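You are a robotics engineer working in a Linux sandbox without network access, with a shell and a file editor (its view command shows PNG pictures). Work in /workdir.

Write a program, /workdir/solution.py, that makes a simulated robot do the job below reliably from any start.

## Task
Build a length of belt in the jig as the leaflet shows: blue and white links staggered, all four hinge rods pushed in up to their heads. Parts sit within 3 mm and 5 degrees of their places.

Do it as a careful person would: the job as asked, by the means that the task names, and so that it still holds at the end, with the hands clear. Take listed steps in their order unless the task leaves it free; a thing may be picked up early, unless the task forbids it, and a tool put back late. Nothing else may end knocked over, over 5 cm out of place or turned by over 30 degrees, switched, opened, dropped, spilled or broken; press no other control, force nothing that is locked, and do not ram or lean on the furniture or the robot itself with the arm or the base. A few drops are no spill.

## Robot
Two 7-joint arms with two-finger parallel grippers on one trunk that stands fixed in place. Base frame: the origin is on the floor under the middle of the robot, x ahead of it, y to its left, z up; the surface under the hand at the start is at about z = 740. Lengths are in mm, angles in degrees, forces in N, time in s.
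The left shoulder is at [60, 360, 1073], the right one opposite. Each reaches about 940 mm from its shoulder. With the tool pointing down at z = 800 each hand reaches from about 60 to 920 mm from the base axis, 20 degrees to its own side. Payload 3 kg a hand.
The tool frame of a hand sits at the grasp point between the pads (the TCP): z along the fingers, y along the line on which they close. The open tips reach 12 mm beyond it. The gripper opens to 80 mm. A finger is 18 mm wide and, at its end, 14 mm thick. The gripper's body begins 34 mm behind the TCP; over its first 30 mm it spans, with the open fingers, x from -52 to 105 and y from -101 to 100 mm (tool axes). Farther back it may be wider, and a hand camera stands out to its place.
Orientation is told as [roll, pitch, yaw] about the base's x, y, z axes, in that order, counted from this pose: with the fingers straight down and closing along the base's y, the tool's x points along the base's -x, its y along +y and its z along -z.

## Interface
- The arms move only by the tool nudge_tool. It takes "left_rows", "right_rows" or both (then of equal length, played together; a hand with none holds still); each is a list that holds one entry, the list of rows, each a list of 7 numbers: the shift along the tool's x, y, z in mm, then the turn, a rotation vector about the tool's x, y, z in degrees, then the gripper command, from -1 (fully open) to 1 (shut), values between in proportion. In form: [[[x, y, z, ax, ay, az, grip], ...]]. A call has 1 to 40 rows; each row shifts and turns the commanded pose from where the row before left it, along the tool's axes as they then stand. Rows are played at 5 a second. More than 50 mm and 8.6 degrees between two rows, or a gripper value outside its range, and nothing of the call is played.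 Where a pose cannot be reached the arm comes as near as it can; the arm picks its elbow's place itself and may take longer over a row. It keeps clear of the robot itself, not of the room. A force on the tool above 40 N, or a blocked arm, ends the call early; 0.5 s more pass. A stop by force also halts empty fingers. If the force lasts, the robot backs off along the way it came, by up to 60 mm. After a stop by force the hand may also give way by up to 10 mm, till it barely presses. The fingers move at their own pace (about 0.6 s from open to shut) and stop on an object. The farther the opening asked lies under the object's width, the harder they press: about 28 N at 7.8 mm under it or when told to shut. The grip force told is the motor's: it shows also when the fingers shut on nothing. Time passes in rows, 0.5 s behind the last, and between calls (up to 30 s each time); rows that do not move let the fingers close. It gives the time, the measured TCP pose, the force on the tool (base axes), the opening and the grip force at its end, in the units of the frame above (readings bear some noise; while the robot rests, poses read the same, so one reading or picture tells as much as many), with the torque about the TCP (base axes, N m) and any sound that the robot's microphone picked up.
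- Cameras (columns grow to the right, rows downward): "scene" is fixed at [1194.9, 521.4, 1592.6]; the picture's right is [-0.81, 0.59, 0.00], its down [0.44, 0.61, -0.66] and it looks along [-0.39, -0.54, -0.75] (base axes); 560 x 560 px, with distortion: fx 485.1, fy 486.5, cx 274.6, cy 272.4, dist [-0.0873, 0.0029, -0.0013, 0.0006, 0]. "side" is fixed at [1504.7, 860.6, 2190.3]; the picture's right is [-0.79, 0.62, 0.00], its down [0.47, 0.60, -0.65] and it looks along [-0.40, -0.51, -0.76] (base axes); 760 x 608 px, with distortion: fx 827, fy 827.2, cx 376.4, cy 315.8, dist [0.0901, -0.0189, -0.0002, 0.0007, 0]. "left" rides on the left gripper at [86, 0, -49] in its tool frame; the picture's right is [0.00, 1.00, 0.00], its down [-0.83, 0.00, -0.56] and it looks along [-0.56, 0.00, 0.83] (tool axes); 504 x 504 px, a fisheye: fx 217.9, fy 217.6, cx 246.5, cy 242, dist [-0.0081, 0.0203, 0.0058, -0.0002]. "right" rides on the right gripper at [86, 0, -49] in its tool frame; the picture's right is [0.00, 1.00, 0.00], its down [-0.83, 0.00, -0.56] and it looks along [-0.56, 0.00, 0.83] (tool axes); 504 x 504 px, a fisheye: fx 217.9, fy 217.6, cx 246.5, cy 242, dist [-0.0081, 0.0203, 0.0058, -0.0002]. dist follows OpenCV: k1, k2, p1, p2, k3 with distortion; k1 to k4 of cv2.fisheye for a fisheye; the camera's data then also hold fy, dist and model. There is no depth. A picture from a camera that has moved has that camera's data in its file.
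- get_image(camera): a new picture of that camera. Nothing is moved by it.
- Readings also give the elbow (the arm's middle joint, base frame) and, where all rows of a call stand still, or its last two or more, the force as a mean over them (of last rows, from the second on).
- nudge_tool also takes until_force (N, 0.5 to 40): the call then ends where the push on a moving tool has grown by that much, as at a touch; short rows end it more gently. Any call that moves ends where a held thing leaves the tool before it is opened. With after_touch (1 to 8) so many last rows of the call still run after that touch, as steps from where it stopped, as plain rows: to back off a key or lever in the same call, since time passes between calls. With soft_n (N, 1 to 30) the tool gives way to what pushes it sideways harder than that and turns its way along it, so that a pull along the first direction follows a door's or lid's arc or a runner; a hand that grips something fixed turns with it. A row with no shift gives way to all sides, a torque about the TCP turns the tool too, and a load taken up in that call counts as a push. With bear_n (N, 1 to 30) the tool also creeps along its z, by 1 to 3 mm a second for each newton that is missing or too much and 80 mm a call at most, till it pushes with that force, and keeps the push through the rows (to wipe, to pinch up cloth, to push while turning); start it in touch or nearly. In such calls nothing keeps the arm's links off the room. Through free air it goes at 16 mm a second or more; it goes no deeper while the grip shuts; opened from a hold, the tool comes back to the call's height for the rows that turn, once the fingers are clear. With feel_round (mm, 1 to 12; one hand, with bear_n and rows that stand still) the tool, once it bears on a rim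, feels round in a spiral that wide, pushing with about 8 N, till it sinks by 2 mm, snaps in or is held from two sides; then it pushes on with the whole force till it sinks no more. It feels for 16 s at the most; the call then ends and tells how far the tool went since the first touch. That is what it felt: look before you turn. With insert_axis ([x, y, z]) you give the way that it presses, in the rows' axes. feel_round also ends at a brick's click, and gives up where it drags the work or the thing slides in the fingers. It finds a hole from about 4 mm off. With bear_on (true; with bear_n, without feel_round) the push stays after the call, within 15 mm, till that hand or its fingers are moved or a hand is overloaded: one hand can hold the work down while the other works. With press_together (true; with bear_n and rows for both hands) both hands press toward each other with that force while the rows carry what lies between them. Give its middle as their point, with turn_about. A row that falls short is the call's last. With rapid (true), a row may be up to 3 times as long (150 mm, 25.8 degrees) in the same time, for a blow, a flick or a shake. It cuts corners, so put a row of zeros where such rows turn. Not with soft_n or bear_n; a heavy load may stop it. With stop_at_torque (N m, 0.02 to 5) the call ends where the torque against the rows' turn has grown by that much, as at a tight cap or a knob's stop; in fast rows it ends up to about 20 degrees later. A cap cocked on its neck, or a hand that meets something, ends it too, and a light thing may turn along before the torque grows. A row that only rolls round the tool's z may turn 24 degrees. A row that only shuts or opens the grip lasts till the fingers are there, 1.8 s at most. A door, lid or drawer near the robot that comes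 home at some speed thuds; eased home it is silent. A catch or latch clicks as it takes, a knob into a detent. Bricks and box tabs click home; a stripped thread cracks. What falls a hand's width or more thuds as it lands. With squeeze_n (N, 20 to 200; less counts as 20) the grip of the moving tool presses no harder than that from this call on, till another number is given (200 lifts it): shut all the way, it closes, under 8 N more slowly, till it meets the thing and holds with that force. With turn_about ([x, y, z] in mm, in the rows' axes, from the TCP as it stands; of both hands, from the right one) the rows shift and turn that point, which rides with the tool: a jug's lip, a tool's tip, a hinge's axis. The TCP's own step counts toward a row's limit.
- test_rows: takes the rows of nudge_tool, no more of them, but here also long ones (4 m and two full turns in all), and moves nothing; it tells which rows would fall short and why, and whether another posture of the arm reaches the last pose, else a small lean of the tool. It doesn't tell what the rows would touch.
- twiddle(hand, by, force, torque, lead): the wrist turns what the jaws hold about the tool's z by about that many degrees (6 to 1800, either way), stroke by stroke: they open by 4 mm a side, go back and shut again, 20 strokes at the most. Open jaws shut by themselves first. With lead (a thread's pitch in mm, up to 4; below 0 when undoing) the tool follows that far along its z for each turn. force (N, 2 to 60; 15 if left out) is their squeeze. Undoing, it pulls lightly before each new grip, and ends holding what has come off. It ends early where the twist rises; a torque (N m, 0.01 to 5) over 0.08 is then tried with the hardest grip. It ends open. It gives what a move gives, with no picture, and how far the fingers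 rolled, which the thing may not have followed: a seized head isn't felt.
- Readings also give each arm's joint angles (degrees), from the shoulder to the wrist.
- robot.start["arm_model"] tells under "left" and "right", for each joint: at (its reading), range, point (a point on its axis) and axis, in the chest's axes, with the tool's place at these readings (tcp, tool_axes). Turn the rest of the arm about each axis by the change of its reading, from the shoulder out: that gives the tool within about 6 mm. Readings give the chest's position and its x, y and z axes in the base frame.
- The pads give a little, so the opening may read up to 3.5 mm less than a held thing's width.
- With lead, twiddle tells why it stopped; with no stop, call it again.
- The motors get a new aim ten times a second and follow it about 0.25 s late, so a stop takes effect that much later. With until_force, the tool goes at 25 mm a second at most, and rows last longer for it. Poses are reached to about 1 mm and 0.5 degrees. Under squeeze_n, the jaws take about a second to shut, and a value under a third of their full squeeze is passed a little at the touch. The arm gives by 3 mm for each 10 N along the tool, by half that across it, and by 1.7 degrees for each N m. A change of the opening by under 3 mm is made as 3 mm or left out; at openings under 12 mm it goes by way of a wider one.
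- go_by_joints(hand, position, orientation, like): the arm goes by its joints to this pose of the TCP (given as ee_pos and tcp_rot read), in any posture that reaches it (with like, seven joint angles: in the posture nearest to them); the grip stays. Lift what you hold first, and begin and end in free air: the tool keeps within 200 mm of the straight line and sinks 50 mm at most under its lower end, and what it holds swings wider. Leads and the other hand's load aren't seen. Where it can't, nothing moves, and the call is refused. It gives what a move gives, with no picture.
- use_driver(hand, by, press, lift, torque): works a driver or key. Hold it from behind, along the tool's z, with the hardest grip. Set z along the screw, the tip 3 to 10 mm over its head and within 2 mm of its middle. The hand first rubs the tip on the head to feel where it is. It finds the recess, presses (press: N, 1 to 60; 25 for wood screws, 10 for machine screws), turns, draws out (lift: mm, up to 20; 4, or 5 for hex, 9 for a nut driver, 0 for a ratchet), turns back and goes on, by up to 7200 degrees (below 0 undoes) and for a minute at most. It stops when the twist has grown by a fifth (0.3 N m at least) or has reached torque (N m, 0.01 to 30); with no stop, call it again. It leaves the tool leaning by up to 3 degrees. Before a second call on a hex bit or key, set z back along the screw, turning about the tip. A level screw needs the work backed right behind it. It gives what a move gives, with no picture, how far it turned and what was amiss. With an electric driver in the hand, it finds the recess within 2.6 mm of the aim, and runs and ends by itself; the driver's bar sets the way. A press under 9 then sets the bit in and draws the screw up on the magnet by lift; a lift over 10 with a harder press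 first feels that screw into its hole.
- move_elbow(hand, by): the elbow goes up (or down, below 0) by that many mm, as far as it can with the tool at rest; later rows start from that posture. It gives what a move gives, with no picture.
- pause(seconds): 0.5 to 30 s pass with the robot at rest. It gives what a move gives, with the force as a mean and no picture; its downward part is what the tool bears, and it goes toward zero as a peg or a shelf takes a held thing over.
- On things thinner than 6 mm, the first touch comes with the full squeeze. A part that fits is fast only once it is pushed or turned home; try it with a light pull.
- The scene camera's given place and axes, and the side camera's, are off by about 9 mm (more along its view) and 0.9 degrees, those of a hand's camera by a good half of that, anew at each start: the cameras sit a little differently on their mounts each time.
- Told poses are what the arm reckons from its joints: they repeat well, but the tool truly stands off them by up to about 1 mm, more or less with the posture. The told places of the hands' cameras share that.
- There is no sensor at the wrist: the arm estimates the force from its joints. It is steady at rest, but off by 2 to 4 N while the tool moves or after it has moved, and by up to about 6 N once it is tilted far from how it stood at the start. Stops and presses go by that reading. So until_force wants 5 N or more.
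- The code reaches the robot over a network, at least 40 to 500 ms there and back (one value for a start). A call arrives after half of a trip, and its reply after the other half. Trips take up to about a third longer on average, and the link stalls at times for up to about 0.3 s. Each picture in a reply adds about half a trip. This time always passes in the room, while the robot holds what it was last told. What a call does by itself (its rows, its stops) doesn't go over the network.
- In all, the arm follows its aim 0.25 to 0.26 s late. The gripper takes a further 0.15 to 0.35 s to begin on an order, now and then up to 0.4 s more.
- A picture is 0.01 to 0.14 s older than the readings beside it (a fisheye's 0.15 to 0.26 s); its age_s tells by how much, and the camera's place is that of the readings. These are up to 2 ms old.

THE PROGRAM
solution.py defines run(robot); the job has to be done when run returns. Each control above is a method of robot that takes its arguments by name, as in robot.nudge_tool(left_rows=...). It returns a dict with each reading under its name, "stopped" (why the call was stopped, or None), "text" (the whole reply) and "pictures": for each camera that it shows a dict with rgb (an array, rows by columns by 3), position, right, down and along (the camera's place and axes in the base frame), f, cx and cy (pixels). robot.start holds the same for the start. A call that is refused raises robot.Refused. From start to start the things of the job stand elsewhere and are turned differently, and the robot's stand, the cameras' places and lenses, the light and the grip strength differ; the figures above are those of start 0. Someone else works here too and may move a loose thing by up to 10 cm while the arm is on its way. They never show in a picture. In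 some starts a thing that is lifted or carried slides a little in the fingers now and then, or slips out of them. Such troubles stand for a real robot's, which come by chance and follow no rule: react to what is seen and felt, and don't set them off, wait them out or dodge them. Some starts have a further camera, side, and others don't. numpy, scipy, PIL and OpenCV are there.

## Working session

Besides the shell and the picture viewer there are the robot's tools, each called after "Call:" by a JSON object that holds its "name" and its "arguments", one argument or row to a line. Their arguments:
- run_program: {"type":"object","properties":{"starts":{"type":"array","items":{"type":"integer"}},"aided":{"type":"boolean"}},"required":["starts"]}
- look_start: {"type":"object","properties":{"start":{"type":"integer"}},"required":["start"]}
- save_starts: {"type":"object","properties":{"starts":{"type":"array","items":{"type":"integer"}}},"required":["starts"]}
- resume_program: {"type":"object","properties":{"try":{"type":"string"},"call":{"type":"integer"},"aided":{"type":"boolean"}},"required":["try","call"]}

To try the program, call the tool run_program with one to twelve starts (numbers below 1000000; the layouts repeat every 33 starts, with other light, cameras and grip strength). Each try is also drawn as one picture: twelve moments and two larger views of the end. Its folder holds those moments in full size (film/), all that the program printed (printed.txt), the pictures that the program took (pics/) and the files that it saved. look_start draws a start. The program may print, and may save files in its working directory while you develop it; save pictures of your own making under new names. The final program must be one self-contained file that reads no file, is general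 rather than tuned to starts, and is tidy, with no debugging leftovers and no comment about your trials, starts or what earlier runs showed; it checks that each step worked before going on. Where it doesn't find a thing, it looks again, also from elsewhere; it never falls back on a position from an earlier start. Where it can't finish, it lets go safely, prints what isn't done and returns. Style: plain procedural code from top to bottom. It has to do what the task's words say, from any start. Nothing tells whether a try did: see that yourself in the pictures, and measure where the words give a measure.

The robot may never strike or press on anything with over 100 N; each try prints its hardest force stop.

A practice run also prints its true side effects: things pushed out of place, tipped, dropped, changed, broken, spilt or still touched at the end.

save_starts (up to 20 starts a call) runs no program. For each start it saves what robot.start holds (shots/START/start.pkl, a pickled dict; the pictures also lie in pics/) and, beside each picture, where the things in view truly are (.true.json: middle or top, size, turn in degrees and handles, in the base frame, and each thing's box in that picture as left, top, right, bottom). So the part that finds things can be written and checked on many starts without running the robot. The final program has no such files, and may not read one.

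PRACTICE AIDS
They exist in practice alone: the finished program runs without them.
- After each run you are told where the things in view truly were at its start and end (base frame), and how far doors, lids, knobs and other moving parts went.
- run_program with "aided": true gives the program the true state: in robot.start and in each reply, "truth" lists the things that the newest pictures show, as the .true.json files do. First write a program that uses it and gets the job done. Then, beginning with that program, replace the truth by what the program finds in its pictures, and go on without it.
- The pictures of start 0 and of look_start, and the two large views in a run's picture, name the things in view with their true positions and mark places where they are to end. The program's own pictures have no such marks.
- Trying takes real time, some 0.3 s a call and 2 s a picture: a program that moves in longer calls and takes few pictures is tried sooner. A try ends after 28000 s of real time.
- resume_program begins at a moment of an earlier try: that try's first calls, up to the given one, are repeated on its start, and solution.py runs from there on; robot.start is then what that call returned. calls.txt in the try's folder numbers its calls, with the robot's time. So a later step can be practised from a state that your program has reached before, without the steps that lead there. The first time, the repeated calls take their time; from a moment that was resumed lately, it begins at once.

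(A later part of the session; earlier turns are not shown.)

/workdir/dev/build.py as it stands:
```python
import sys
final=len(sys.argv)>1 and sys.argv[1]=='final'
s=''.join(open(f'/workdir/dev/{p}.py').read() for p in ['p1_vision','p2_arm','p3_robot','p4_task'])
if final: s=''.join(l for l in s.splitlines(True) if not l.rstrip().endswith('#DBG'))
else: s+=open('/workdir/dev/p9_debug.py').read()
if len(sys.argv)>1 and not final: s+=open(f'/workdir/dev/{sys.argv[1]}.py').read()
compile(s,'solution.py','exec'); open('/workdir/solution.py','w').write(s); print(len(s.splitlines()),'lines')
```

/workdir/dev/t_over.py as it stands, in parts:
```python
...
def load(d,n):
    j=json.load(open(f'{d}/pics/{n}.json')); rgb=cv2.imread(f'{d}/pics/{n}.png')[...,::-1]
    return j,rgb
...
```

View /workdir/dev/s193b.png

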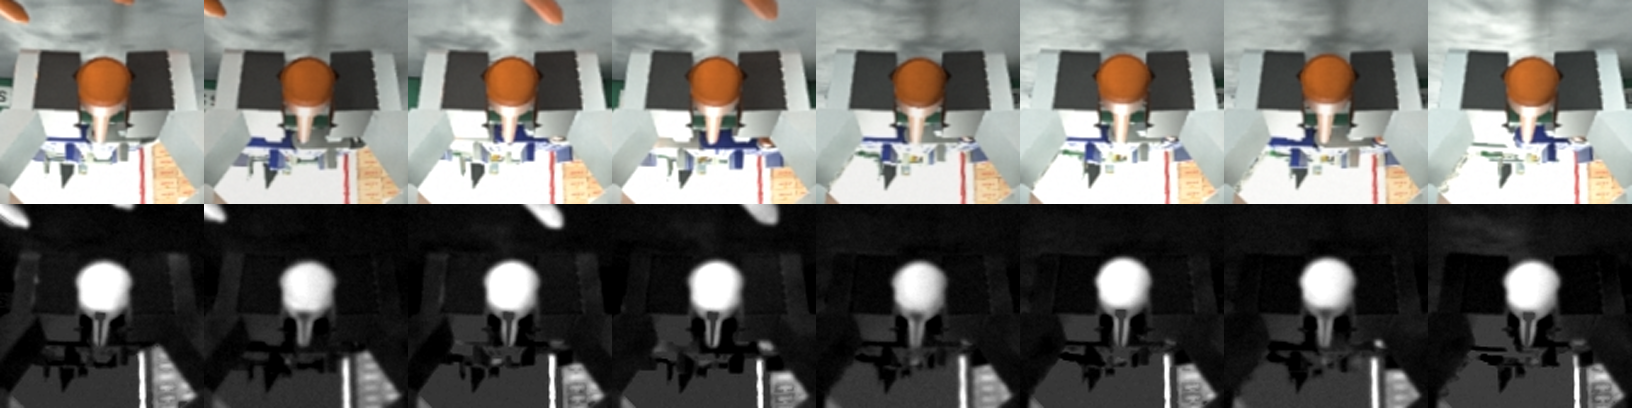

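```bash
cd /workdir; grep -n "#DBG" dev/p3_robot.py dev/p4_task.py | cut -c1-220; head -40 runs/017_start141/log.txt; cat runs/017_start141/printed.txt; cat dev/rodset.py; cat dev/t_rod.py | head -40; nproc
```

```text
dev/p3_robot.py:27:        if cell.reading["stopped"] or "out of reach" in cell.reading["text"]:  #DBG
dev/p3_robot.py:28:            log(cell, hand, "STOP", (cell.reading["stopped"] or "out of reach")[:70], measured(cell, hand)[:3, 3], poses[-1][:3, 3], cell.reading[hand + "_wrist_force"])  #DBG
dev/p3_robot.py:66:    log(cell, hand, "settled", repeat, measured(cell, hand)[:3, 3] - goal[:3, 3], turn_of(measured(cell, hand) @ inv(goal)), "aim", cell.aim[hand][:3, 3] - goal[:3, 3])  #DBG
dev/p3_robot.py:109:            log(cell, hand, "  stride", here, there, len(poses) - 1, measured(cell, hand)[:3, 3] - poses[there, :3, 3], np.array(cell.reading[hand + "_joint angles"]) - angles[there], ("STOP " + cell.
dev/p3_robot.py:111:            import sys; log(cell, hand, "  REFUSED", here, there, poses[there, :3, 3], angles[there], str(sys.exc_info()[1])[:160])  #DBG
dev/p3_robot.py:138:    log(cell, hand, "travel", goal[:3, 3], yaw_of(goal), "rows", len(poses), "top", poses[:, 2, 3].max(), "swing", swing, "lift", lift, "berth", berth)  #DBG
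dev/p3_robot.py:172:    keep(cell, view)  #DBG
dev/p3_robot.py:211:    mark(cell, view, "jig", pose)  #DBG
dev/p3_robot.py:212:    log(cell, view["hand"], "  jig", (inv(cell.jig) @ pose)[:3, 3], turn_of(inv(cell.jig) @ pose), quality)  #DBG
dev/p3_robot.py:223:        log(cell, view["hand"], "sighting", pose[:3, 3], quality)  #DBG
dev/p3_robot.py:242:    log(cell, "", "calibrated", solution.x, "rms", np.sqrt(np.mean(solution.fun[12:] ** 2)))  #DBG
dev/p3_robot.py:279:                log(cell, "", "found", kind, pose[:3, 3], yaw_of(pose), score)  #DBG
dev/p3_robot.py:302:    log(cell, "", "jig", jig[:3, 3], yaw_of(jig), quality, "leaflet", cell.leaflet[:3, 3], yaw_of(cell.leaflet))  #DBG
dev/p3_robot.py:307:    log(cell, "", "leaflet", cell.leaflet[:3, 3], yaw_of(cell.leaflet))  #DBG
dev/p4_task.py:34:        FALLEN.append(dict(views=[view["number"] for view in views], kind='white' if kind in OVERTURNED else kind, middle=middle, others=others, rests=cell.rests, call=len(CALLS), found=(pose, quality))
dev/p4_task.py:35:        log(cell, hand, "FALLEN", kind, quality, *([] if pose is None else [pose[:3, 3], yaw_of(pose), tilt_of(pose)]))  #DBG
dev/p4_task.py:42:    log(cell, hand, "FIND AGAIN", part.kind, part.pose[:3, 3])  #DBG
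dev/p4_task.py:57:    mark(cell, view, part.kind, (aslant if level[1] < min(0.55, aslant[1] - 0.1) else level)[0])  #DBG
dev/p4_task.py:58:    log(cell, view["hand"], "close", part.kind, level[0][:3, 3], yaw_of(level[0]), "moved", apart(level[0], part.pose), level[1], "aslant", (inv(level[0]) @ aslant[0])[:3, 3], turn_of(inv(level[0]) @ as
dev/p4_task.py:86:    log(cell, hand, "down", left, measured(cell, hand)[:3, 3] - (start @ plan.grip)[:3, 3])  #DBG
dev/p4_task.py:88:        log(cell, hand, "gripped", cell.reading[hand + "_opening"], cell.reading[hand + "_grasp_force"], cell.reading[hand + "_wrist_force"])  #DBG
dev/p4_task.py:91:    log(cell, hand, "MISSED", cell.reading[hand + "_opening"])  #DBG
dev/p4_task.py:123:    mark(cell, view, part.kind, found)  #DBG
dev/p4_task.py:124:    log(cell, view["hand"], "in hand", part.kind, (inv(pose) @ found)[:3, 3], turn_of(inv(pose) @ found), near[1], far[1])  #DBG
dev/p4_task.py:141:    log(cell, hand, "set down" if placed else "LOST", part.kind, part.pose[:3, 3], place(inv(cell.jig), part.pose[:3, 3]))  #DBG
dev/p4_task.py:169:            log(cell, hand, "lowered", measured(cell, hand)[:3, 3] - goal[:3, 3], cell.reading[hand + "_wrist_force"])  #DBG
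dev/p4_task.py:186:    mark(cell, view, kind, pose)  #DBG
dev/p4_task.py:187:    log(cell, view["hand"], "SEAT", k, error[:3, 3], turn_of(error), quality)  #DBG
dev/p4_task.py:241:    log(cell, hand, "PLAN", k, part.kind, part.pose[:3, 3], "cost", plan.cost, turn_of(plan.grip @ DOWN), plan.grip[0, 3], "to", plan.end[:3, 3])  #DBG
dev/p4_task.py:273:        log(cell, hand, "tip", tip)  #DBG
dev/p4_task.py:300:        log(cell, hand, "threading", peck, gap, (inv(seen) @ measured(cell, hand) @ inv(grip))[:3, 3], cell.reading[hand + "_wrist_force"])  #DBG
dev/p4_task.py:304:        log(cell, hand, "NOT IN", far_enough)  #DBG
dev/p4_task.py:321:        mark(cell, view, "rod", pose)  #DBG
dev/p4_task.py:322:        log(cell, hand, "ROD GAP", y, (inv(hinge) @ pose)[:3, 3], quality)  #DBG
dev/p4_task.py:338:    log(cell, hand, "PLAN ROD", y, part.pose[:3, 3], plan.cost, "roll", turn_of(inv(hinge) @ plan.end)[0], turn_of(HALF_TURN @ plan.grip @ DOWN))  #DBG
dev/p4_task.py:370:        log(cell, hand, "pushed", (inv(hinge) @ measured(cell, hand) @ inv(plan.grip))[:3, 3], cell.reading[hand + "_wrist_force"])  #DBG
dev/p4_task.py:389:            log(cell, hand, "DRAWN", cell.gaps[y], cell.reading[hand + "_opening"])  #DBG
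0s c0 #0 r travel [430.0 -500.0 1070.0] 15.00 rows 16 top 1070.00 swing 0 lift 0 berth 16
3s c2 #0 r   stride 0 15 15 [-0.4 0.0 0.3] [0.0 -0.2 0.0 0.0 0.2 -0.1 -0.1] 
4s c3 #0 l travel [500.0 290.0 1065.0] -0.00 rows 3 top 1065.00 swing 0 lift 0 berth 16
6s c5 #0 l   stride 0 2 2 [-0.6 0.1 -0.7] [-0.5 0.0 0.5 0.1 0.2 -0.1 -0.1] 
7s c7 #1 l travel [770.0 230.0 1065.0] -0.00 rows 13 top 1065.00 swing 0 lift 0 berth 16
10s c9 #1 l   stride 0 12 12 [-0.2 0.0 -0.8] [-1.0 -0.1 1.4 0.1 -0.8 -0.0 0.4] 
11s c11 #2 l travel [430.0 500.0 1070.0] -15.00 rows 20 top 1070.00 swing 0 lift 0 berth 16
15s c13 #2 l   stride 0 16 19 [-0.3 0.4 0.1] [0.9 -0.2 -0.9 0.2 -0.3 -0.3 0.3] 
16s c14 #2 l   stride 16 19 19 [0.1 0.1 -0.4] [-0.0 -0.1 0.0 0.3 0.1 -0.4 0.1] 
17s c15 #2 r travel [500.0 -290.0 1065.0] -0.00 rows 11 top 1070.00 swing 0 lift 0 berth 16
20s c17 #2 r   stride 0 10 10 [0.0 0.3 0.0] [-0.7 -0.0 0.7 -0.0 0.0 0.1 -0.2] 
21s c19 #3 r travel [770.0 -230.0 1065.0] -0.00 rows 13 top 1065.00 swing 0 lift 0 berth 16
24s c21 #3 r   stride 0 12 12 [0.3 0.2 0.1] [-1.1 0.1 1.6 -0.3 -1.0 0.2 0.3] 
25s c23 #4  jig [658.1 66.1 768.2] 90.53 0.59 leaflet [462.1 101.8 740.0] 88.53 0.48
25s c23 #4 r travel [647.6 70.9 871.0] -24.53 rows 17 top 1065.00 swing 0 lift 0 berth 16
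32s c25 #4 r   stride 0 16 16 [0.3 0.2 0.0] [0.2 0.2 -0.3 -0.3 -0.1 0.4 0.1] 
33s c27 #5 r travel [655.2 54.9 871.0] 75.47 rows 14 top 871.00 swing 0 lift 0 berth 16
37s c29 #5 r   stride 0 13 13 [0.0 0.2 -0.3] [-0.3 0.1 0.3 -0.1 -0.4 0.1 0.1] 
38s c31 #6 r travel [669.5 65.2 871.0] 175.47 rows 14 top 871.00 swing 0 lift 0 berth 16
42s c33 #6 r   stride 0 13 13 [-0.0 -0.4 0.6] [-1.1 -0.0 1.6 0.0 -1.6 0.1 0.7] 
43s c35 #7 r travel [430.0 -500.0 1070.0] 15.00 rows 28 top 1070.00 swing 0 lift 0 berth 16
47s c37 #7 r   stride 0 16 27 [0.0 -0.4 0.2] [2.8 -0.1 -2.9 0.2 -0.3 -0.2 0.2] 
48s c38 #7 r   stride 16 27 27 [-0.3 0.1 0.2] [0.1 -0.1 -0.2 0.0 0.1 -0.1 0.1] 
50s c39 #7 l travel [648.5 59.7 871.0] 33.83 rows 24 top 1070.00 swing 0 lift 0 berth 16
53s c41 #7 l   stride 0 16 23 [-0.1 0.1 -0.2] [-0.9 -0.1 0.9 0.2 -0.4 -0.2 0.6] 
55s c42 #7 l   stride 16 23 23 [0.1 1.4 -0.4] [-1.1 -0.1 1.1 0.2 -1.0 -0.3 0.4] 
57s c44 #8 l travel [653.4 76.6 871.0] -66.17 rows 14 top 871.00 swing 0 lift 0 berth 16
61s c46 #8 l   stride 0 13 13 [0.5 -0.1 -0.3] [-0.9 0.2 1.0 -0.2 -0.7 0.2 0.2] 
62s c48 #9 l travel [669.2 68.8 871.0] -166.17 rows 14 top 871.00 swing 0 lift 0 berth 16
66s c50 #9 l   stride 0 13 13 [-0.1 -0.4 0.0] [-1.2 0.0 1.5 -0.1 -1.3 0.1 0.9] 
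67s c52 #10 l sighting [658.2 69.2 767.7] 0.52
67s c52 #10 r sighting [649.0 67.9 764.6] 0.56
67s c52 #10 l sighting [659.7 68.1 766.7] 0.53
67s c52 #10 l sighting [658.1 66.1 767.9] 0.59
67s c52 #10 r sighting [647.5 67.7 764.5] 0.53
67s c52 #10 r sighting [648.2 68.0 765.1] 0.57
67s c52 #10 r sighting [653.2 70.9 767.2] 0.69
67s c52 #10 r sighting [659.8 63.2 766.9] 0.70
67s c52 #10 r sighting [666.4 71.6 767.6] 0.73
67s c52 #10 l sighting [658.7 68.6 768.8] 0.67
real time 920 cpu 66
from show import *
import re
exec(open("p2_arm.py").read())
D=[]
for f in sorted(glob.glob('/workdir/runs/01[23]*/log.txt')):
    run=f.split('/')[-2]; K=None; first=False
    for l in open(f):
        if 'PLAN ROD' in l:
            lean=-float(re.findall(r'\[(.*?)\]',l)[1].split()[1]); g=np.array(list(map(float,re.findall(r'\[(.*?)\]',l)[1].split()))); z=float(re.findall(r'\[(.*?)\]',l)[0].split()[2]); first=True
        if 'in hand rod' in l:
            if K is None: K=pickle.load(open(f.replace('log.txt','views.pkl'),'rb'))
            n=int(re.search(r'#(\d+)',l).group(1)); v=K[n-1]
            grip=inv(HALF_TURN)@frame(turn=g)@inv(DOWN); grip[:3,3]=(1,0,4 if z>755 else 8.5)
            D.append(dict(run=run,n=n,view=v,grip=grip,first=first,line=l.split('in hand rod')[1].strip())); first=False
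pickle.dump(D,open('rodset.pkl','wb')); print(len(D))
for d in D:
    v=list(map(float,re.findall(r'-?\d+\.\d+',d['line'])))
    if abs(v[4])>1 or abs(v[0])>2.5: print(d['run'],d['n'],d['first'],d['line'])
from show import *
np.set_printoptions(precision=1,suppress=True,linewidth=200)
DOWN = np.diag([-1.0, 1, -1, 1])
def tool_at(x, y, z, yaw, pitch=0.0, roll=0.0): return flat(x, y, z, yaw) @ frame(turn=(roll, 0, 0)) @ frame(turn=(0, pitch, 0)) @ DOWN
print(len(SHAPES['rod']['points']))
ims=[]
for run in ('010_start67','010_start68','010_start41','010_start36','009_start0','009_start6'):
    K=load(run); ns=[i for i,v in enumerate(K) if v['marks'] and v['marks'][0][0]=='rod' and v['marks'][0][1][2,3]>770]
    for i in ns[:2]+ns[9:11]:
        v=K[i]; old=v['marks'][0][1]; t=time.time()
        v['gripper']=gripper_planes(18); pose=v['tool']@inv(tool_at(1,0,4,180,-np.degrees(np.arcsin((inv(v['tool'])@old)[2,0]*-1))))
        pose=pose@frame((0,0,0),(0,1.2,0))
        p0,q0=fit([v],'rod',pose,(3,1,2,0.01,2,0.7))
        poses=[pose@frame((0,0,dz),(0,tip,0)) for dz in (-8,-4,0,4) for tip in np.arange(-8,8.1,1)]
        p,q=best_fit([v],'rod',poses,9,(),(3,1,3,0.01,3,0.7),8)
        g=inv(v['tool'])@p
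        hinge=inv(v['jig'])@p
        print(run[4:],i,g[:3,3],place(g,(-156,0,0)),round(q,2),'| local',(inv(v['tool'])@p0)[:3,3],(place(inv(p)@p0,(-156,0,0))-(-156,0,0))[1:],round(q0,2))
        if i in (ns[0],ns[-1]): ims.append(crop(draw(v,[('rod',p)],4),v,4,place(p,(-40,0,0)),40))
mont(ims,6,'/workdir/v/s.png',.8)
2
```

```bash
cd /workdir/dev; python3 build.py; md5sum ../solution.py; diff <(grep -v '#DBG$' p1_vision.py; grep -v '#DBG$' p2_arm.py; grep -v '#DBG$' p3_robot.py; grep -v '#DBG$' p4_task.py) bak8/solution_final.py && echo same
```

```text
1734 lines
4658981d7428555dc3ed96ebf0e909c8  ../solution.py
same
```

Call:
{"name": "save_starts", "arguments": {
  "starts": [300,301,302,303,304,305,306,307,308,309,310,311,312,313,314,315,316,317,318,193]
}}

```text
shots/300: start.pkl, pics/000_scene.true.json, pics/000_right.true.json, pics/000_left.true.json, pics/000_side.true.json
shots/301: start.pkl, pics/000_scene.true.json, pics/000_right.true.json, pics/000_left.true.json, pics/000_side.true.json
shots/302: start.pkl, pics/000_scene.true.json, pics/000_right.true.json, pics/000_left.true.json, pics/000_side.true.json
shots/303: start.pkl, pics/000_scene.true.json, pics/000_right.true.json, pics/000_left.true.json, pics/000_side.true.json
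shots/304: start.pkl, pics/000_scene.true.json, pics/000_right.true.json, pics/000_left.true.json, pics/000_side.true.json
shots/305: start.pkl, pics/000_scene.true.json, pics/000_right.true.json, pics/000_left.true.json, pics/000_side.true.json
shots/306: start.pkl, pics/000_scene.true.json, pics/000_right.true.json, pics/000_left.true.json, pics/000_side.true.json
shots/307: start.pkl, pics/000_scene.true.json, pics/000_right.true.json, pics/000_left.true.json, pics/000_side.true.json
shots/308: start.pkl, pics/000_scene.true.json, pics/000_right.true.json, pics/000_left.true.json, pics/000_side.true.json
shots/309: start.pkl, pics/000_scene.true.json, pics/000_right.true.json, pics/000_left.true.json, pics/000_side.true.json
shots/310: start.pkl, pics/000_scene.true.json, pics/000_right.true.json, pics/000_left.true.json, pics/000_side.true.json
shots/311: start.pkl, pics/000_scene.true.json, pics/000_right.true.json, pics/000_left.true.json, pics/000_side.true.json
shots/312: start.pkl, pics/000_scene.true.json, pics/000_right.true.json, pics/000_left.true.json, pics/000_side.true.json
shots/313: start.pkl, pics/000_scene.true.json, pics/000_right.true.json, pics/000_left.true.json, pics/000_side.true.json
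shots/314: start.pkl, pics/000_scene.true.json, pics/000_right.true.json, pics/000_left.true.json, pics/000_side.true.json
shots/315: start.pkl, pics/000_scene.true.json, pics/000_right.true.json, pics/000_left.true.json, pics/000_side.true.json
shots/316: start.pkl, pics/000_scene.true.json, pics/000_right.true.json, pics/000_left.true.json, pics/000_side.true.json
shots/317: start.pkl, pics/000_scene.true.json, pics/000_right.true.json, pics/000_left.true.json, pics/000_side.true.json
shots/318: start.pkl, pics/000_scene.true.json, pics/000_right.true.json, pics/000_left.true.json, pics/000_side.true.json
shots/193: start.pkl, pics/000_scene.true.json, pics/000_right.true.json, pics/000_left.true.json, pics/000_side.true.json
```

```bash
cd /workdir; python3 - <<'E'
import glob,pickle,numpy as np,re,cv2
R=[]
for f in glob.glob('shots/*/start.pkl'):
    d=pickle.load(open(f,'rb')); s=int(f.split('/')[1]); o=[]
    for h in ('left','right'):
        rgb=d['pictures'][h]['rgb'].astype(float); yy,xx=np.mgrid[:504,:504]; m=np.hypot(xx-250,yy-245)<235
        r,g,b=rgb.transpose(2,0,1); bal=np.median((r/(g+1))[g>50])
        o+= [np.mean(g[m]>250), g[m].mean(), bal]
    R.append((s,*o))
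R.sort(key=lambda r:-(r[1]+r[4]))
print(len(R))
for r in R[:14]: print(r[0],np.round(r[1:],2))
print('193',[np.round(r[1:],2) for r in R if r[0]==193], 'balance range',np.percentile([r[3] for r in R]+[r[6] for r in R],[0,5,50,95,100]).round(2))
print('--- min quality per run')
for f in sorted(glob.glob('runs/01[37]*/log.txt')):
    L=open(f).read().split('\n')
    def q(pat,fn): 
        v=[fn(l) for l in L if pat in l]; return f'{min(v):.2f}/{np.median(v):.2f}' if v else '   -     '
    last=lambda l: float(l.split()[-1])
    cl=lambda l: float(l.split(' aslant')[0].split()[-1])
    print(f.split('/')[1].ljust(13),'closeW',q('close white',cl),'closeB',q('close blue',cl),'closeR',q('close rod',cl),'handW',q('in hand white',last),'handB',q('in hand blue',last),'seat',q('SEAT',last),'gap',q('ROD GAP',last),'jig',q('l   jig',last))
E
```

```text
53
32 [0.0000e+00 1.4044e+02 9.2000e-01 8.0000e-02 1.8053e+02 9.2000e-01]
307 [2.0000e-02 1.6762e+02 8.8000e-01 2.0000e-02 1.7085e+02 9.3000e-01]
305 [0.0000e+00 1.6167e+02 9.6000e-01 3.0000e-02 1.8499e+02 9.4000e-01]
313 [3.0000e-02 1.7835e+02 9.1000e-01 0.0000e+00 1.2838e+02 9.4000e-01]
315 [0.0000e+00 1.6446e+02 9.0000e-01 2.0000e-02 1.7550e+02 8.5000e-01]
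16 [3.0000e-02 1.6283e+02 8.8000e-01 0.0000e+00 1.2971e+02 8.8000e-01]
303 [0.0000e+00 1.4886e+02 9.2000e-01 2.0000e-02 1.7086e+02 1.0200e+00]
311 [2.0000e-02 1.6371e+02 9.4000e-01 1.0000e-02 1.6290e+02 9.4000e-01]
1 [0.0000e+00 1.4903e+02 9.0000e-01 2.0000e-02 1.7402e+02 8.6000e-01]
10 [2.0000e-02 1.5828e+02 9.8000e-01 0.0000e+00 1.5057e+02 9.8000e-01]
12 [2.0000e-02 1.5908e+02 8.7000e-01 0.0000e+00 1.4125e+02 9.4000e-01]
318 [1.0000e-02 1.5927e+02 9.8000e-01 1.0000e-02 1.6097e+02 9.2000e-01]
317 [1.0000e-02 1.5581e+02 9.2000e-01 1.0000e-02 1.6245e+02 9.3000e-01]
21 [1.0000e-02 1.5651e+02 8.7000e-01 0.0000e+00 1.6079e+02 9.1000e-01]
193 [array([  0.  , 156.62,   0.92,   0.  , 163.92,   0.93])] balance range [0.85 0.87 0.93 0.98 1.02]
--- min quality per run
013_start102  closeW 0.78/0.81 closeB 0.83/0.85 closeR 0.88/0.90 handW 0.77/0.85 handB 0.75/0.79 seat 0.73/0.84 gap 0.73/0.82 jig 0.00/0.80
013_start104  closeW 0.84/0.85 closeB 0.83/0.86 closeR 0.85/0.90 handW 0.78/0.81 handB 0.71/0.78 seat 0.78/0.84 gap 0.09/0.23 jig 0.74/0.89
013_start106  closeW 0.69/0.80 closeB 0.80/0.82 closeR 0.74/0.74 handW 0.75/0.82 handB 0.63/0.79 seat 0.74/0.81 gap 0.20/0.70 jig 0.36/0.70
013_start110  closeW 0.75/0.81 closeB 0.72/0.73 closeR 0.88/0.91 handW 0.78/0.86 handB 0.65/0.72 seat 0.71/0.82 gap 0.74/0.79 jig 0.63/0.73
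013_start112  closeW 0.81/0.84 closeB 0.36/0.83 closeR    -      handW 0.81/0.85 handB 0.24/0.67 seat 0.32/0.61 gap    -      jig 0.73/0.83
013_start113  closeW 0.85/0.88 closeB 0.89/0.90 closeR 0.88/0.89 handW 0.83/0.89 handB 0.74/0.77 seat 0.76/0.85 gap 0.78/0.92 jig 0.81/0.86
013_start116  closeW 0.66/0.81 closeB 0.12/0.78 closeR 0.88/0.88 handW 0.70/0.79 handB 0.63/0.72 seat 0.64/0.75 gap 0.78/0.84 jig 0.74/0.83
013_start119  closeW 0.40/0.52 closeB 0.67/0.82 closeR 0.76/0.79 handW 0.63/0.78 handB 0.72/0.76 seat 0.43/0.59 gap 0.70/0.74 jig 0.61/0.73
013_start122  closeW 0.81/0.85 closeB 0.82/0.84 closeR 0.85/0.87 handW 0.78/0.82 handB 0.76/0.83 seat 0.76/0.84 gap 0.74/0.79 jig 0.00/0.80
013_start124  closeW 0.72/0.84 closeB 0.77/0.83 closeR 0.89/0.89 handW 0.76/0.82 handB 0.68/0.72 seat 0.76/0.83 gap 0.77/0.78 jig 0.73/0.79
013_start126  closeW 0.77/0.83 closeB 0.77/0.79 closeR 0.66/0.73 handW 0.78/0.82 handB 0.71/0.78 seat 0.71/0.80 gap 0.59/0.77 jig 0.63/0.82
013_start99   closeW 0.68/0.82 closeB 0.14/0.86 closeR 0.78/0.89 handW 0.71/0.85 handB 0.74/0.78 seat 0.76/0.88 gap 0.69/0.81 jig 0.51/0.80
017_start133  closeW 0.81/0.87 closeB 0.68/0.79 closeR 0.73/0.77 handW 0.75/0.81 handB 0.65/0.72 seat 0.72/0.80 gap 0.64/0.69 jig 0.69/0.81
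017_start134  closeW 0.82/0.89 closeB 0.79/0.83 closeR 0.83/0.87 handW 0.78/0.87 handB 0.72/0.77 seat 0.69/0.82 gap 0.73/0.86 jig 0.53/0.72
017_start136  closeW 0.72/0.85 closeB 0.80/0.83 closeR 0.83/0.85 handW 0.72/0.81 handB 0.68/0.77 seat 0.70/0.84 gap 0.70/0.75 jig 0.76/0.82
017_start138  closeW 0.87/0.91 closeB 0.83/0.89 closeR 0.87/0.90 handW 0.84/0.88 handB 0.74/0.77 seat 0.78/0.84 gap 0.73/0.81 jig 0.72/0.86
017_start140  closeW 0.81/0.85 closeB 0.78/0.80 closeR 0.88/0.89 handW 0.79/0.85 handB 0.68/0.72 seat 0.72/0.81 gap 0.71/0.76 jig 0.55/0.76
017_start141  closeW 0.76/0.86 closeB 0.75/0.81 closeR 0.69/0.70 handW 0.80/0.88 handB 0.70/0.72 seat 0.67/0.82 gap 0.64/0.68 jig 0.44/0.72
017_start142  closeW 0.76/0.85 closeB 0.63/0.78 closeR 0.34/0.74 handW 0.80/0.82 handB 0.69/0.72 seat 0.67/0.77 gap 0.70/0.75 jig 0.72/0.82
017_start144  closeW 0.77/0.88 closeB 0.80/0.82 closeR 0.87/0.88 handW 0.78/0.85 handB 0.74/0.80 seat 0.70/0.85 gap 0.68/0.75 jig 0.71/0.83
017_start147  closeW 0.87/0.92 closeB 0.65/0.86 closeR 0.84/0.88 handW 0.83/0.85 handB 0.72/0.77 seat 0.82/0.86 gap 0.67/0.74 jig 0.76/0.83
017_start148  closeW 0.86/0.90 closeB 0.84/0.88 closeR 0.88/0.89 handW 0.75/0.88 handB 0.74/0.78 seat 0.79/0.86 gap 0.73/0.85 jig 0.49/0.76
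017_start149  closeW 0.76/0.85 closeB 0.78/0.83 closeR 0.37/0.81 handW 0.77/0.86 handB 0.66/0.69 seat 0.72/0.82 gap 0.77/0.79 jig 0.00/0.78
017_start157  closeW 0.72/0.90 closeB 0.79/0.84 closeR 0.86/0.88 handW 0.73/0.87 handB 0.73/0.79 seat 0.71/0.82 gap 0.76/0.82 jig 0.00/0.80
```

Call:
{"name": "run_program", "arguments": {
  "starts": [193]
}}

```text
start 193: the program ran to its end; ended at 773 s after 550 calls; force stops 0; side effects: none; picture: runs/029_start193/film.png
truly, at the start (base frame, mm): long belt link middle [398.0, -63.0, 754.0], turned 31.0 degrees; short belt link middle [742.0, 149.0, 754.0], turned -171.0 degrees; long belt link middle [681.0, -176.0, 754.0], turned -51.0 degrees; short belt link middle [774.0, 368.0, 754.0], turned -111.0 degrees; long belt link middle [545.0, 161.0, 754.0], turned 132.0 degrees; short belt link middle [718.0, 239.0, 754.0], turned 30.0 degrees; long belt link middle [761.0, -380.0, 754.0], turned -89.0 degrees; short belt link middle [384.0, -289.0, 754.0], turned 3.0 degrees; hinge rod middle [519.0, -381.0, 759.0], turned -64.0 degrees; hinge rod middle [549.0, -366.0, 759.0], turned -64.0 degrees; hinge rod middle [580.0, -351.0, 759.0], turned -64.0 degrees; hinge rod middle [610.0, -336.0, 759.0], turned -64.0 degrees; rod rest middle [562.0, -353.0, 750.0], turned -64.0 degrees; belt leaflet middle [918.0, -113.0, 873.0], turned -90.0 degrees
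truly, at the end (base frame, mm): long belt link middle [532.0, 6.0, 784.0], turned -90.0 degrees; short belt link middle [532.0, -69.0, 784.0], turned 90.0 degrees; long belt link middle [571.0, -44.0, 784.0], turned -90.0 degrees; short belt link middle [647.0, 31.0, 784.0], turned 90.0 degrees; long belt link middle [609.0, 6.0, 784.0], turned 90.0 degrees; short belt link middle [609.0, -69.0, 784.0], turned -90.0 degrees; long belt link middle [647.0, -44.0, 784.0], turned 91.0 degrees; short belt link middle [571.0, 31.0, 784.0], turned -90.0 degrees; hinge rod middle [551.0, -27.0, 776.0], turned -90.0 degrees; hinge rod middle [590.0, -28.0, 776.0], turned -90.0 degrees; hinge rod middle [628.0, -29.0, 776.0], turned -90.0 degrees; hinge rod middle [666.0, -27.0, 776.0], turned -90.0 degrees; rod rest middle [562.0, -353.0, 750.0], turned -64.0 degrees
real time 1073 cpu 60
```

```bash
cd /workdir; grep -h "close\|in hand\|SEAT\|FALLEN\|FIND\|found\|threading\|NOT IN\|GAP\|tip" runs/029_start193/log.txt | cut -c1-170; echo; grep -h "close white\|SEAT\|FALLEN\|FIND\|found white" runs/013_start119/log.txt | cut -c1-170; cat dev/show.py; sed -n 405,447p dev/bak8/solution_final.py; sed -n 1140,1181p dev/bak8/solution_final.py
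```

```text
73s c52 #10  found blue [397.4 -62.9 740.0] 30.88 0.72
73s c52 #10  found blue [681.7 -175.4 740.0] 128.49 0.70
73s c52 #10  found blue [760.4 -379.5 740.0] 90.14 0.65
73s c52 #10  found blue [545.8 161.6 740.0] 131.22 0.64
73s c52 #10  found rod [642.3 -401.2 758.9] -64.33 0.71
73s c52 #10  found rod [550.5 -447.3 759.0] -64.30 0.70
73s c52 #10  found rod [612.1 -416.4 758.9] -64.36 0.68
73s c52 #10  found rod [581.4 -432.1 758.9] -64.05 0.65
73s c52 #10  found white [743.0 149.0 740.0] 8.29 0.75
73s c52 #10  found white [384.5 -288.3 740.0] 2.71 0.69
73s c52 #10  found white [717.6 239.1 740.0] 29.42 0.57
73s c52 #10  found white [774.4 367.0 740.0] 67.78 0.54
100s c57 #11 l close blue [397.4 -63.1 740.0] 30.89 moved 0.16 0.86 aslant [0.3 -0.1 -0.5] [-0.1 -0.2 -0.0] 0.85
112s c64 #12 l in hand blue [-0.1 0.2 -0.0] [-0.2 0.1 -0.3] 0.78 0.78
121s c73 #13 l in hand blue [-0.2 0.0 -0.1] [-0.2 0.3 -0.0] 0.77 0.77
133s c83 #14 l SEAT 0 [0.4 -0.3 0.1] [-0.6 0.2 -0.0] 0.83
139s c87 #15 l close white [742.1 149.4 740.0] 8.65 moved 0.89 0.78 aslant [-0.5 0.1 0.7] [0.3 0.2 0.0] 0.77
150s c95 #16 l in hand white [-0.5 0.3 0.5] [-0.1 0.8 -0.3] 0.79 0.79
154s c99 #17 l in hand white [-0.2 0.2 -0.2] [0.2 0.8 0.3] 0.85 0.85
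165s c107 #18 l SEAT 1 [0.0 0.2 0.7] [0.9 0.8 -0.3] 0.88
172s c111 #19 l close white [384.0 -288.5 740.0] 2.90 moved 0.53 0.85 aslant [-0.5 -0.1 0.7] [-0.2 0.1 -0.0] 0.85
184s c119 #20 l in hand white [-0.6 0.3 1.3] [-0.1 0.3 -0.3] 0.89 0.89
187s c123 #21 l in hand white [0.0 0.1 -0.2] [0.3 0.3 0.0] 0.87 0.87
200s c133 #22 l SEAT 2 [0.2 -0.4 0.5] [-0.9 -0.3 -0.0] 0.80
205s c137 #23 l close blue [572.7 176.0 740.0] 131.04 moved 30.48 0.36 aslant [-0.4 0.1 -0.5] [0.9 0.8 -0.4] 0.37
205s c137 #23 l FIND AGAIN blue [545.8 161.6 740.0]
209s c141 #24  found blue [605.4 138.6 740.0] 131.11 0.63
220s c149 #25 r close blue [681.1 -175.9 740.0] 128.50 moved 0.83 0.87 aslant [0.2 -0.0 -0.3] [-0.2 -0.3 -0.0] 0.88
230s c157 #26 r in hand blue [0.1 0.3 0.0] [-0.1 -0.2 -0.2] 0.77 0.77
234s c161 #27 r in hand blue [-0.1 -0.0 -0.1] [-0.1 0.2 -0.0] 0.80 0.80
246s c171 #28 r SEAT 3 [0.5 -0.0 -0.1] [0.0 0.0 0.1] 0.86
254s c176 #29 r close blue [760.9 -379.8 740.0] 90.35 moved 0.57 0.90 aslant [0.2 -0.0 -0.3] [-0.1 -0.2 0.0] 0.90
268s c183 #29 r FIND AGAIN blue [760.8 -379.7 773.6]
272s c187 #30  found blue [764.6 -380.4 740.0] 89.71 0.75
278s c191 #31 r close blue [764.8 -380.7 740.0] 89.58 moved 0.34 0.90 aslant [0.4 0.0 -0.6] [0.1 -0.2 0.0] 0.91
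295s c201 #31 r FIND AGAIN blue [756.0 -358.8 779.8]
299s c205 #32  found blue [772.4 -358.4 740.0] 92.03 0.75
312s c213 #33 l close blue [605.8 138.6 740.0] 131.07 moved 0.45 0.81 aslant [-0.2 0.2 -0.2] [0.9 0.1 -0.2] 0.85
322s c221 #34 l in hand blue [-0.2 0.1 0.0] [-0.4 0.2 -0.3] 0.70 0.70
331s c230 #35 l in hand blue [-0.1 0.0 -0.1] [-0.2 0.3 -0.1] 0.78 0.78
344s c240 #36 l SEAT 4 [1.0 0.4 -0.4] [0.2 -0.0 0.1] 0.81
350s c244 #37 l close white [717.5 239.5 740.0] 29.62 moved 0.42 0.73 aslant [-0.6 0.0 0.8] [-0.1 0.2 0.0] 0.77
363s c252 #38 l in hand white [-0.8 0.3 0.7] [0.1 1.0 -0.3] 0.83 0.83
371s c261 #39 l in hand white [-0.1 0.0 -0.0] [0.3 0.4 -0.0] 0.78 0.78
384s c271 #40 l SEAT 5 [-0.2 0.6 0.5] [0.4 0.3 0.1] 0.90
391s c276 #41 l close white [774.2 367.6 740.0] 67.97 moved 0.63 0.79 aslant [-0.3 -0.1 0.5] [-0.5 -0.1 -0.0] 0.79
404s c285 #42 l in hand white [-2.6 1.6 -5.4] [2.6 -1.2 0.4] 0.38 0.53
413s c294 #43 l in hand white [1.4 -0.8 -3.5] [-1.1 2.2 0.4] 0.76 0.76
419s c301 #44 l in hand white [0.7 -0.8 -0.9] [-1.4 0.0 -1.3] 0.89 0.89
432s c311 #45 l SEAT 6 [-0.1 0.3 1.0] [-0.3 0.3 0.2] 0.83
446s c320 #46 r close blue [772.9 -358.0 740.0] 91.97 moved 0.68 0.85 aslant [-0.4 0.0 -0.7] [0.1 0.2 0.0] 0.87
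465s c330 #46 r FIND AGAIN blue [689.5 -139.0 792.4]
469s c334 #47  found blue [697.8 -154.3 740.0] 29.27 0.75
474s c338 #48 r close blue [697.5 -154.1 740.0] 29.13 moved 0.42 0.83 aslant [0.2 -0.0 -0.4] [-0.1 0.1 -0.0] 0.86
484s c346 #49 r in hand blue [0.1 0.4 -0.2] [0.5 0.2 -0.2] 0.79 0.79
493s c355 #50 r in hand blue [-0.0 -0.0 -0.1] [-0.1 0.1 -0.1] 0.76 0.76
505s c365 #51 r SEAT 7 [-0.3 0.4 0.2] [0.0 -0.0 0.0] 0.87
509s c369 #52 r SEAT 0 [0.9 0.2 0.1] [0.5 -0.2 0.2] 0.83
509s c369 #52 r SEAT 1 [0.9 0.1 -0.1] [-0.3 -0.1 -0.1] 0.81
509s c369 #52 r SEAT 2 [1.4 -0.1 0.3] [0.3 -0.4 -0.3] 0.78
509s c369 #52 r SEAT 3 [0.6 -0.1 -0.0] [-0.9 -0.2 0.2] 0.72
509s c369 #52 r SEAT 4 [0.8 0.3 0.0] [0.2 -0.3 0.2] 0.73
509s c369 #52 r SEAT 5 [0.8 0.3 0.5] [0.0 -0.2 0.1] 0.89
509s c369 #52 r SEAT 6 [0.7 0.0 0.4] [0.1 -0.2 -0.1] 0.85
509s c369 #52 r SEAT 7 [0.0 -0.2 0.6] [-0.1 -0.4 -0.3] 0.86
516s c374 #53 r close rod [550.8 -446.8 759.0] -64.40 moved 0.60 0.89 aslant [2.0 -0.0 1.6] [0.0 -0.6 0.0] 0.90
526s c381 #54 r in hand rod [-0.0 -0.2 0.0] [0.0 0.0 -0.1] 0.41 0.43
526s c381 #54 r tip [17.2 0.0 5.4]
528s c384 #55 r in hand rod [0.1 -0.2 -0.0] [0.0 -2.0 -0.3] 0.49 0.49
528s c384 #55 r tip [0.2 0.8 -6.1]
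535s c391 #56 r in hand rod [0.3 -0.0 -0.2] [0.0 0.0 0.3] 0.40 0.42
535s c391 #56 r tip [-0.0 -1.9 -0.0]
547s c395 #56 r threading (0, 0) 61.09 [59.1 -0.4 -0.4] [-1.5, 0.2, -2.5]
567s c406 #58 r ROD GAP -38 [-0.5 0.7 0.9] 0.82
572s c410 #59 r SEAT 4 [0.1 0.3 -0.2] [-0.2 -0.1 0.0] 0.79
572s c410 #59 r SEAT 5 [0.6 0.5 0.6] [-0.3 -0.7 -0.3] 0.86
572s c410 #59 r SEAT 6 [0.4 0.3 0.3] [0.4 -0.3 -0.0] 0.83
572s c410 #59 r SEAT 7 [-0.3 0.4 0.1] [0.1 -0.1 -0.1] 0.85
579s c415 #60 r close rod [581.3 -431.8 759.0] -64.34 moved 0.35 0.86 aslant [2.0 0.1 1.6] [-0.0 -0.6 0.0] 0.89
588s c422 #61 r in hand rod [-0.5 -0.2 -0.3] [0.0 -0.0 -0.1] 0.54 0.54
588s c422 #61 r tip [17.3 -0.7 5.6]
595s c430 #62 r in hand rod [0.1 -0.3 0.1] [-0.0 0.0 -0.2] 0.59 0.59
595s c430 #62 r tip [-0.4 1.1 0.2]
607s c434 #62 r threading (0, 0) 61.47 [59.5 -1.3 -0.4] [-1.0, -0.2, -2.7]
628s c445 #64 r ROD GAP 0 [0.0 -0.5 1.1] 0.72
632s c449 #65 r SEAT 6 [0.7 0.4 0.6] [0.0 -0.5 -0.0] 0.81
632s c449 #65 r SEAT 7 [-0.4 0.2 0.1] [-0.9 -0.2 -0.0] 0.85
639s c454 #66 r close rod [611.9 -416.9 759.0] -64.34 moved 0.50 0.83 aslant [2.1 0.1 1.7] [-0.0 -0.6 0.1] 0.88
649s c461 #67 r in hand rod [0.1 -0.2 -0.1] [0.0 0.0 0.2] 0.54 0.54
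649s c461 #67 r tip [18.5 -1.3 5.3]
656s c469 #68 r in hand rod [0.7 -0.1 0.2] [-0.0 0.0 -0.1] 0.51 0.51
656s c469 #68 r tip [-0.0 0.4 -0.3]
661s c472 #68 r threading (0, 0) 146.37 [146.4 0.4 0.6] [-1.3, -2.3, -1.4]
661s c472 #68 r NOT IN False
662s c474 #69 r in hand rod [-1.5 0.1 -2.2] [-0.0 -1.1 -0.4] 0.39 0.49
662s c474 #69 r tip [-1.6 -0.3 -4.1]
668s c481 #70 r in hand rod [1.0 -0.0 0.3] [0.0 -0.0 0.1] 0.60 0.60
668s c481 #70 r tip [1.8 -0.8 0.5]
672s c486 #71 r in hand rod [0.5 -0.0 0.1] [0.0 -0.0 0.0] 0.56 0.56
672s c486 #71 r tip [0.0 -0.5 0.1]
684s c489 #71 r threading (0, 0) 61.65 [59.4 -0.3 1.5] [-2.0, -1.5, -1.3]
704s c500 #73 r ROD GAP 38 [-0.0 0.1 -0.0] 0.77
709s c504 #74 r close rod [642.2 -402.1 758.9] -64.35 moved 0.98 0.85 aslant [2.0 0.1 1.6] [-0.0 -0.5 0.0] 0.88
719s c511 #75 r in hand rod [-0.3 -0.4 -0.1] [-0.0 0.0 -0.3] 0.54 0.54
719s c511 #75 r tip [17.7 -0.6 6.0]
726s c519 #76 r in hand rod [0.2 -0.0 0.1] [-0.0 0.0 -0.1] 0.56 0.56
726s c519 #76 r tip [1.7 0.8 -0.1]
746s c532 #76 r threading (0, 0) 61.14 [59.8 -1.1 -0.0] [-0.5, 0.1, -0.7]
766s c543 #78 r ROD GAP -38 [-0.5 0.8 0.8] 0.81
766s c544 #79 r ROD GAP 0 [0.2 0.6 0.6] 0.82
766s c545 #80 r ROD GAP 38 [0.5 0.5 0.1] 0.82
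766s c546 #81 r ROD GAP 76 [-0.7 0.6 0.5] 0.78

84s c52 #10  found white [704.3 -104.8 740.0] 81.90 0.71
110s c56 #11  found white [424.8 343.8 740.0] 13.05 0.64
110s c56 #11  found white [553.7 293.4 740.0] 59.28 0.53
145s c79 #15  found white [743.5 451.9 740.0] 20.79 0.50
231s c129 #22 l SEAT 0 [-0.6 -0.5 0.2] [-0.4 0.1 -0.3] 0.90
247s c138 #23 r close white [704.1 -105.0 740.0] 81.92 moved 0.28 0.89 aslant [-0.3 0.1 0.3] [0.5 0.5 0.1] 0.88
277s c160 #26 r SEAT 1 [-0.7 0.5 0.8] [0.1 0.2 -0.1] 0.86
291s c168 #27 l close white [553.4 294.4 740.0] 59.12 moved 1.05 0.43 aslant [-1.3 0.5 2.0] [0.5 0.7 0.4] 0.54
328s c194 #30 l SEAT 2 [-0.3 0.4 1.2] [0.3 -1.0 -0.1] 0.58
370s c220 #34 r SEAT 3 [-0.4 1.4 -0.2] [0.8 0.0 -0.1] 0.80
419s c255 #38 l SEAT 4 [-0.1 -0.1 -0.1] [-0.4 0.1 0.5] 0.85
427s c260 #39 l close white [742.9 453.4 740.0] 23.58 moved 2.78 0.40 aslant [-1.4 -0.1 2.3] [-1.6 -0.5 -1.4] 0.47
427s c260 #39 l FIND AGAIN white [743.5 451.9 740.0]
569s c350 #55 l close white [424.6 344.4 740.0] 12.86 moved 0.66 0.62 aslant [1.0 0.3 1.3] [0.7 0.0 -0.2] 0.65
599s c371 #58 l SEAT 5 [-0.4 0.0 1.6] [-0.9 -1.3 0.6] 0.46
679s c423 #67  found white [743.6 452.3 740.0] 21.29 0.50
688s c428 #68 l close white [743.2 453.7 740.0] 20.99 moved 1.48 0.52 aslant [-2.0 -0.1 2.5] [0.1 0.6 0.5] 0.54
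722s c453 #71 l SEAT 6 [-1.4 0.3 1.0] [-0.1 0.5 0.2] 0.55
767s c484 #75 l SEAT 7 [-0.4 -0.4 -0.0] [-0.4 -0.1 0.0] 0.89
772s c488 #76 l SEAT 0 [-0.7 -0.5 0.0] [0.3 0.6 -0.3] 0.84
772s c488 #76 l SEAT 1 [-2.0 0.0 1.4] [-1.0 -0.7 -1.0] 0.43
772s c488 #76 l SEAT 2 [0.2 -0.4 0.3] [0.6 -1.5 -0.1] 0.57
772s c488 #76 l SEAT 3 [0.6 -0.4 -1.0] [-0.3 0.3 0.0] 0.72
772s c488 #76 l SEAT 4 [-0.2 -0.9 0.3] [0.0 0.3 0.3] 0.83
772s c488 #76 l SEAT 5 [-1.3 -1.4 1.8] [1.8 -0.8 0.1] 0.50
772s c488 #76 l SEAT 6 [-1.2 -1.7 2.4] [1.8 0.2 0.5] 0.59
772s c488 #76 l SEAT 7 [-0.6 -1.4 0.7] [0.5 0.7 0.3] 0.79
778s c492 #77 l SEAT 1 [0.1 -0.2 0.8] [-1.0 -0.3 -0.0] 0.49
778s c492 #77 l SEAT 6 [-0.5 0.3 0.8] [0.6 -0.6 1.1] 0.45
787s c497 #78 l SEAT 6 [0.6 -1.0 1.8] [1.8 0.1 0.7] 0.51
from off import *
def load(run):
    K=pickle.load(open(glob.glob(f'/workdir/runs/{run}*/views.pkl')[0],'rb'))
    for v in K: v['image']=v['rgb'].astype(np.float32); v['fields']={}
    return K
def crop(img,v,sc,c=None,r=130):
    if c is None: return img
    u=pixels(v,place(inv(v['eye']),c)); x,y=(503-u[0])*sc,(503-u[1])*sc
    x=int(np.clip(x,r*sc,(504-r)*sc)); y=int(np.clip(y,r*sc,(504-r)*sc))
    return img[y-r*sc:y+r*sc,x-r*sc:x+r*sc]
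if __name__=='__main__':
    K=load(sys.argv[1]); mode=sys.argv[2]; ims=[]
    for n in map(int,sys.argv[3:]):
        v=K[n-1]
        if mode=='raw': im=draw(v,[],1)
        elif mode=='full': im=draw(v,v['marks'],1)
        else: im=crop(draw(v,v['marks'] if mode=='zoom' else [],2),v,2,v['marks'][0][1][:3,3] if v['marks'] else v['tool'][:3,3])
        im=im.copy(); cv2.putText(im,str(n),(5,20),0,.7,(0,0,255),2); ims.append(im)
    mont(ims,min(3,len(ims)),'/workdir/v/s.png')


def tinted(colours, seen, kind):
    """Where the map has the colour of this kind of part."""
    red, green, blue = colours.transpose(2, 0, 1)
    if kind == "blue":
        return seen & (blue > 1.4 * red) & (blue > 1.25 * green)
    if kind == "rod":
        return seen & (red > 1.5 * blue) & (red > 1.2 * green)
    grey = np.where(seen, colours.min(2), 1)
    ground = cv2.medianBlur(np.clip(80 * grey, 0, 255).astype(np.uint8), 51) / 80
    busy = cv2.morphologyEx(grey, cv2.MORPH_GRADIENT, np.ones((7, 7), np.uint8))
    bluish = cv2.dilate(tinted(colours, seen, "blue").astype(np.uint8), np.ones((7, 7), np.uint8)) > 0
    return seen & (grey > 1.06 * ground) & (busy > 0.25 * ground) & ~bluish


def best_fit(views, kind, poses, radius, others, freedom=LEVEL, tries=3):
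    """Searches about the poses, then fits the most promising ones; gives the best pose and its quality."""
    distance = min(norm(view["eye"][:3, 3] - poses[0][:3, 3]) for view in views)
    step = max(distance / 150, radius / 14)
    found = search(views, kind, poses, radius, step, 1.0 if step * 150 < 1.3 * distance else 2.0, others)
    return max((fit(views, kind, pose, freedom, others) for _, pose in found[:tries]), key=lambda entry: entry[1])


def find_links(view, kind, height, others):
    """The links of this kind that stand at this height, each with the quality of its fit."""
    coloured = tinted(*from_above(view, height + 13, others), kind)
    density = cv2.GaussianBlur(coloured.astype(np.float32), (0, 0), 4 + 1.5 * CELLS[kind])
    peaks = (density > 0.12) & (density == cv2.dilate(density, np.ones((21, 21), np.uint8)))
    peaks &= norm(MAP - view["eye"][:2, 3], axis=2) < 420
    yaws = range(0, 360 if kind in OVERTURNED else 180, 9)
    found = [best_fit([view], kind, [flat(*spot, height, yaw) for yaw in yaws], 20, others)
             for spot in MAP[peaks][np.argsort(-density[peaks])[:10]]]
    return [(pose, quality) for pose, quality in found
            if quality > 0.5 and in_sight(view, place(pose, SHAPES[kind]["points"][::9]), others).mean() > 0.75]


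def find_overturned(views, others):
    """The white links that seem to lie overturned on the bench or in the jig: each one's kind, pose and quality."""
    return [(kind, *fit(views, kind, pose, LEVEL, others))
            for view, kind, height in itertools.product(views, OVERTURNED, (TABLE, TABLE + JIG_HEIGHT))
            for pose, _ in find_links(view, kind, height, others)]

def overlaps(a, b):
    """Whether two finds take up the same room, so that only one of them can be real."""
    cores = [place(part.pose, [(-x, 0, 0) for x in range(0, 160, 10)] if part.kind == "rod" else
                   [(x, 0, 7) for x in np.linspace(-1, 1, 7) * (12.5 * CELLS[part.kind] - 15)]) for part in (a, b)]
    return norm((cores[0][:, None] - cores[1])[..., :2], axis=2).min() < (14 if "rod" in (a.kind, b.kind) else 32)


def needed_as(part):
    return "white" if part.kind in OVERTURNED else part.kind


def lacking(cell):
    """The kinds of part of which fewer are known than are still needed."""
    needed = [kind for k, (kind, _, _) in enumerate(LINK_PLACES) if k not in cell.laid]
    needed += ["rod" for y in HINGES if y not in cell.gaps]
    known = [needed_as(part) for part in cell.loose]
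    return [kind for kind in ("blue", "rod", "white") if known.count(kind) < needed.count(kind)]


def take_stock(cell, views):
    """Adds the lacking parts that these pictures show on the bench to those that are known."""
    for kind in lacking(cell):
        finds, others = [], screens(cell)
        for view in views:
            found = find_rods(view, others) if kind == "rod" else find_links(view, kind, TABLE, others)
            finds += [(quality - norm(pose[:3, 3] - view["eye"][:3, 3]) / 2000, pose) for pose, quality in found]
        for score, pose in sorted(finds, key=lambda find: -find[0]):
            part = SimpleNamespace(kind=kind, pose=pose, score=score, misses=0)
            doubted = [other for other in cell.doubted if other.kind == kind and apart(other.pose, pose) < 10]
            if (kind in lacking(cell) and not doubted and not any(overlaps(part, known) for known in cell.loose)
                    and room_at(solids_of(fixtures(cell)[:2]), pose[:3, 3] + (0, 0, 3)) > 3):
                cell.loose.append(part)


def survey(cell, overviews=OVERVIEWS):
    """Looks over the bench, from one place after another, till no part is lacking."""
    for first, hand in itertools.product(range(0, len(overviews), 2), HANDS):
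        for x, y, yaw in overviews[first:first + 2]:
            if lacking(cell):
                take_stock(cell, [overview(cell, hand, x, y, yaw)])
```

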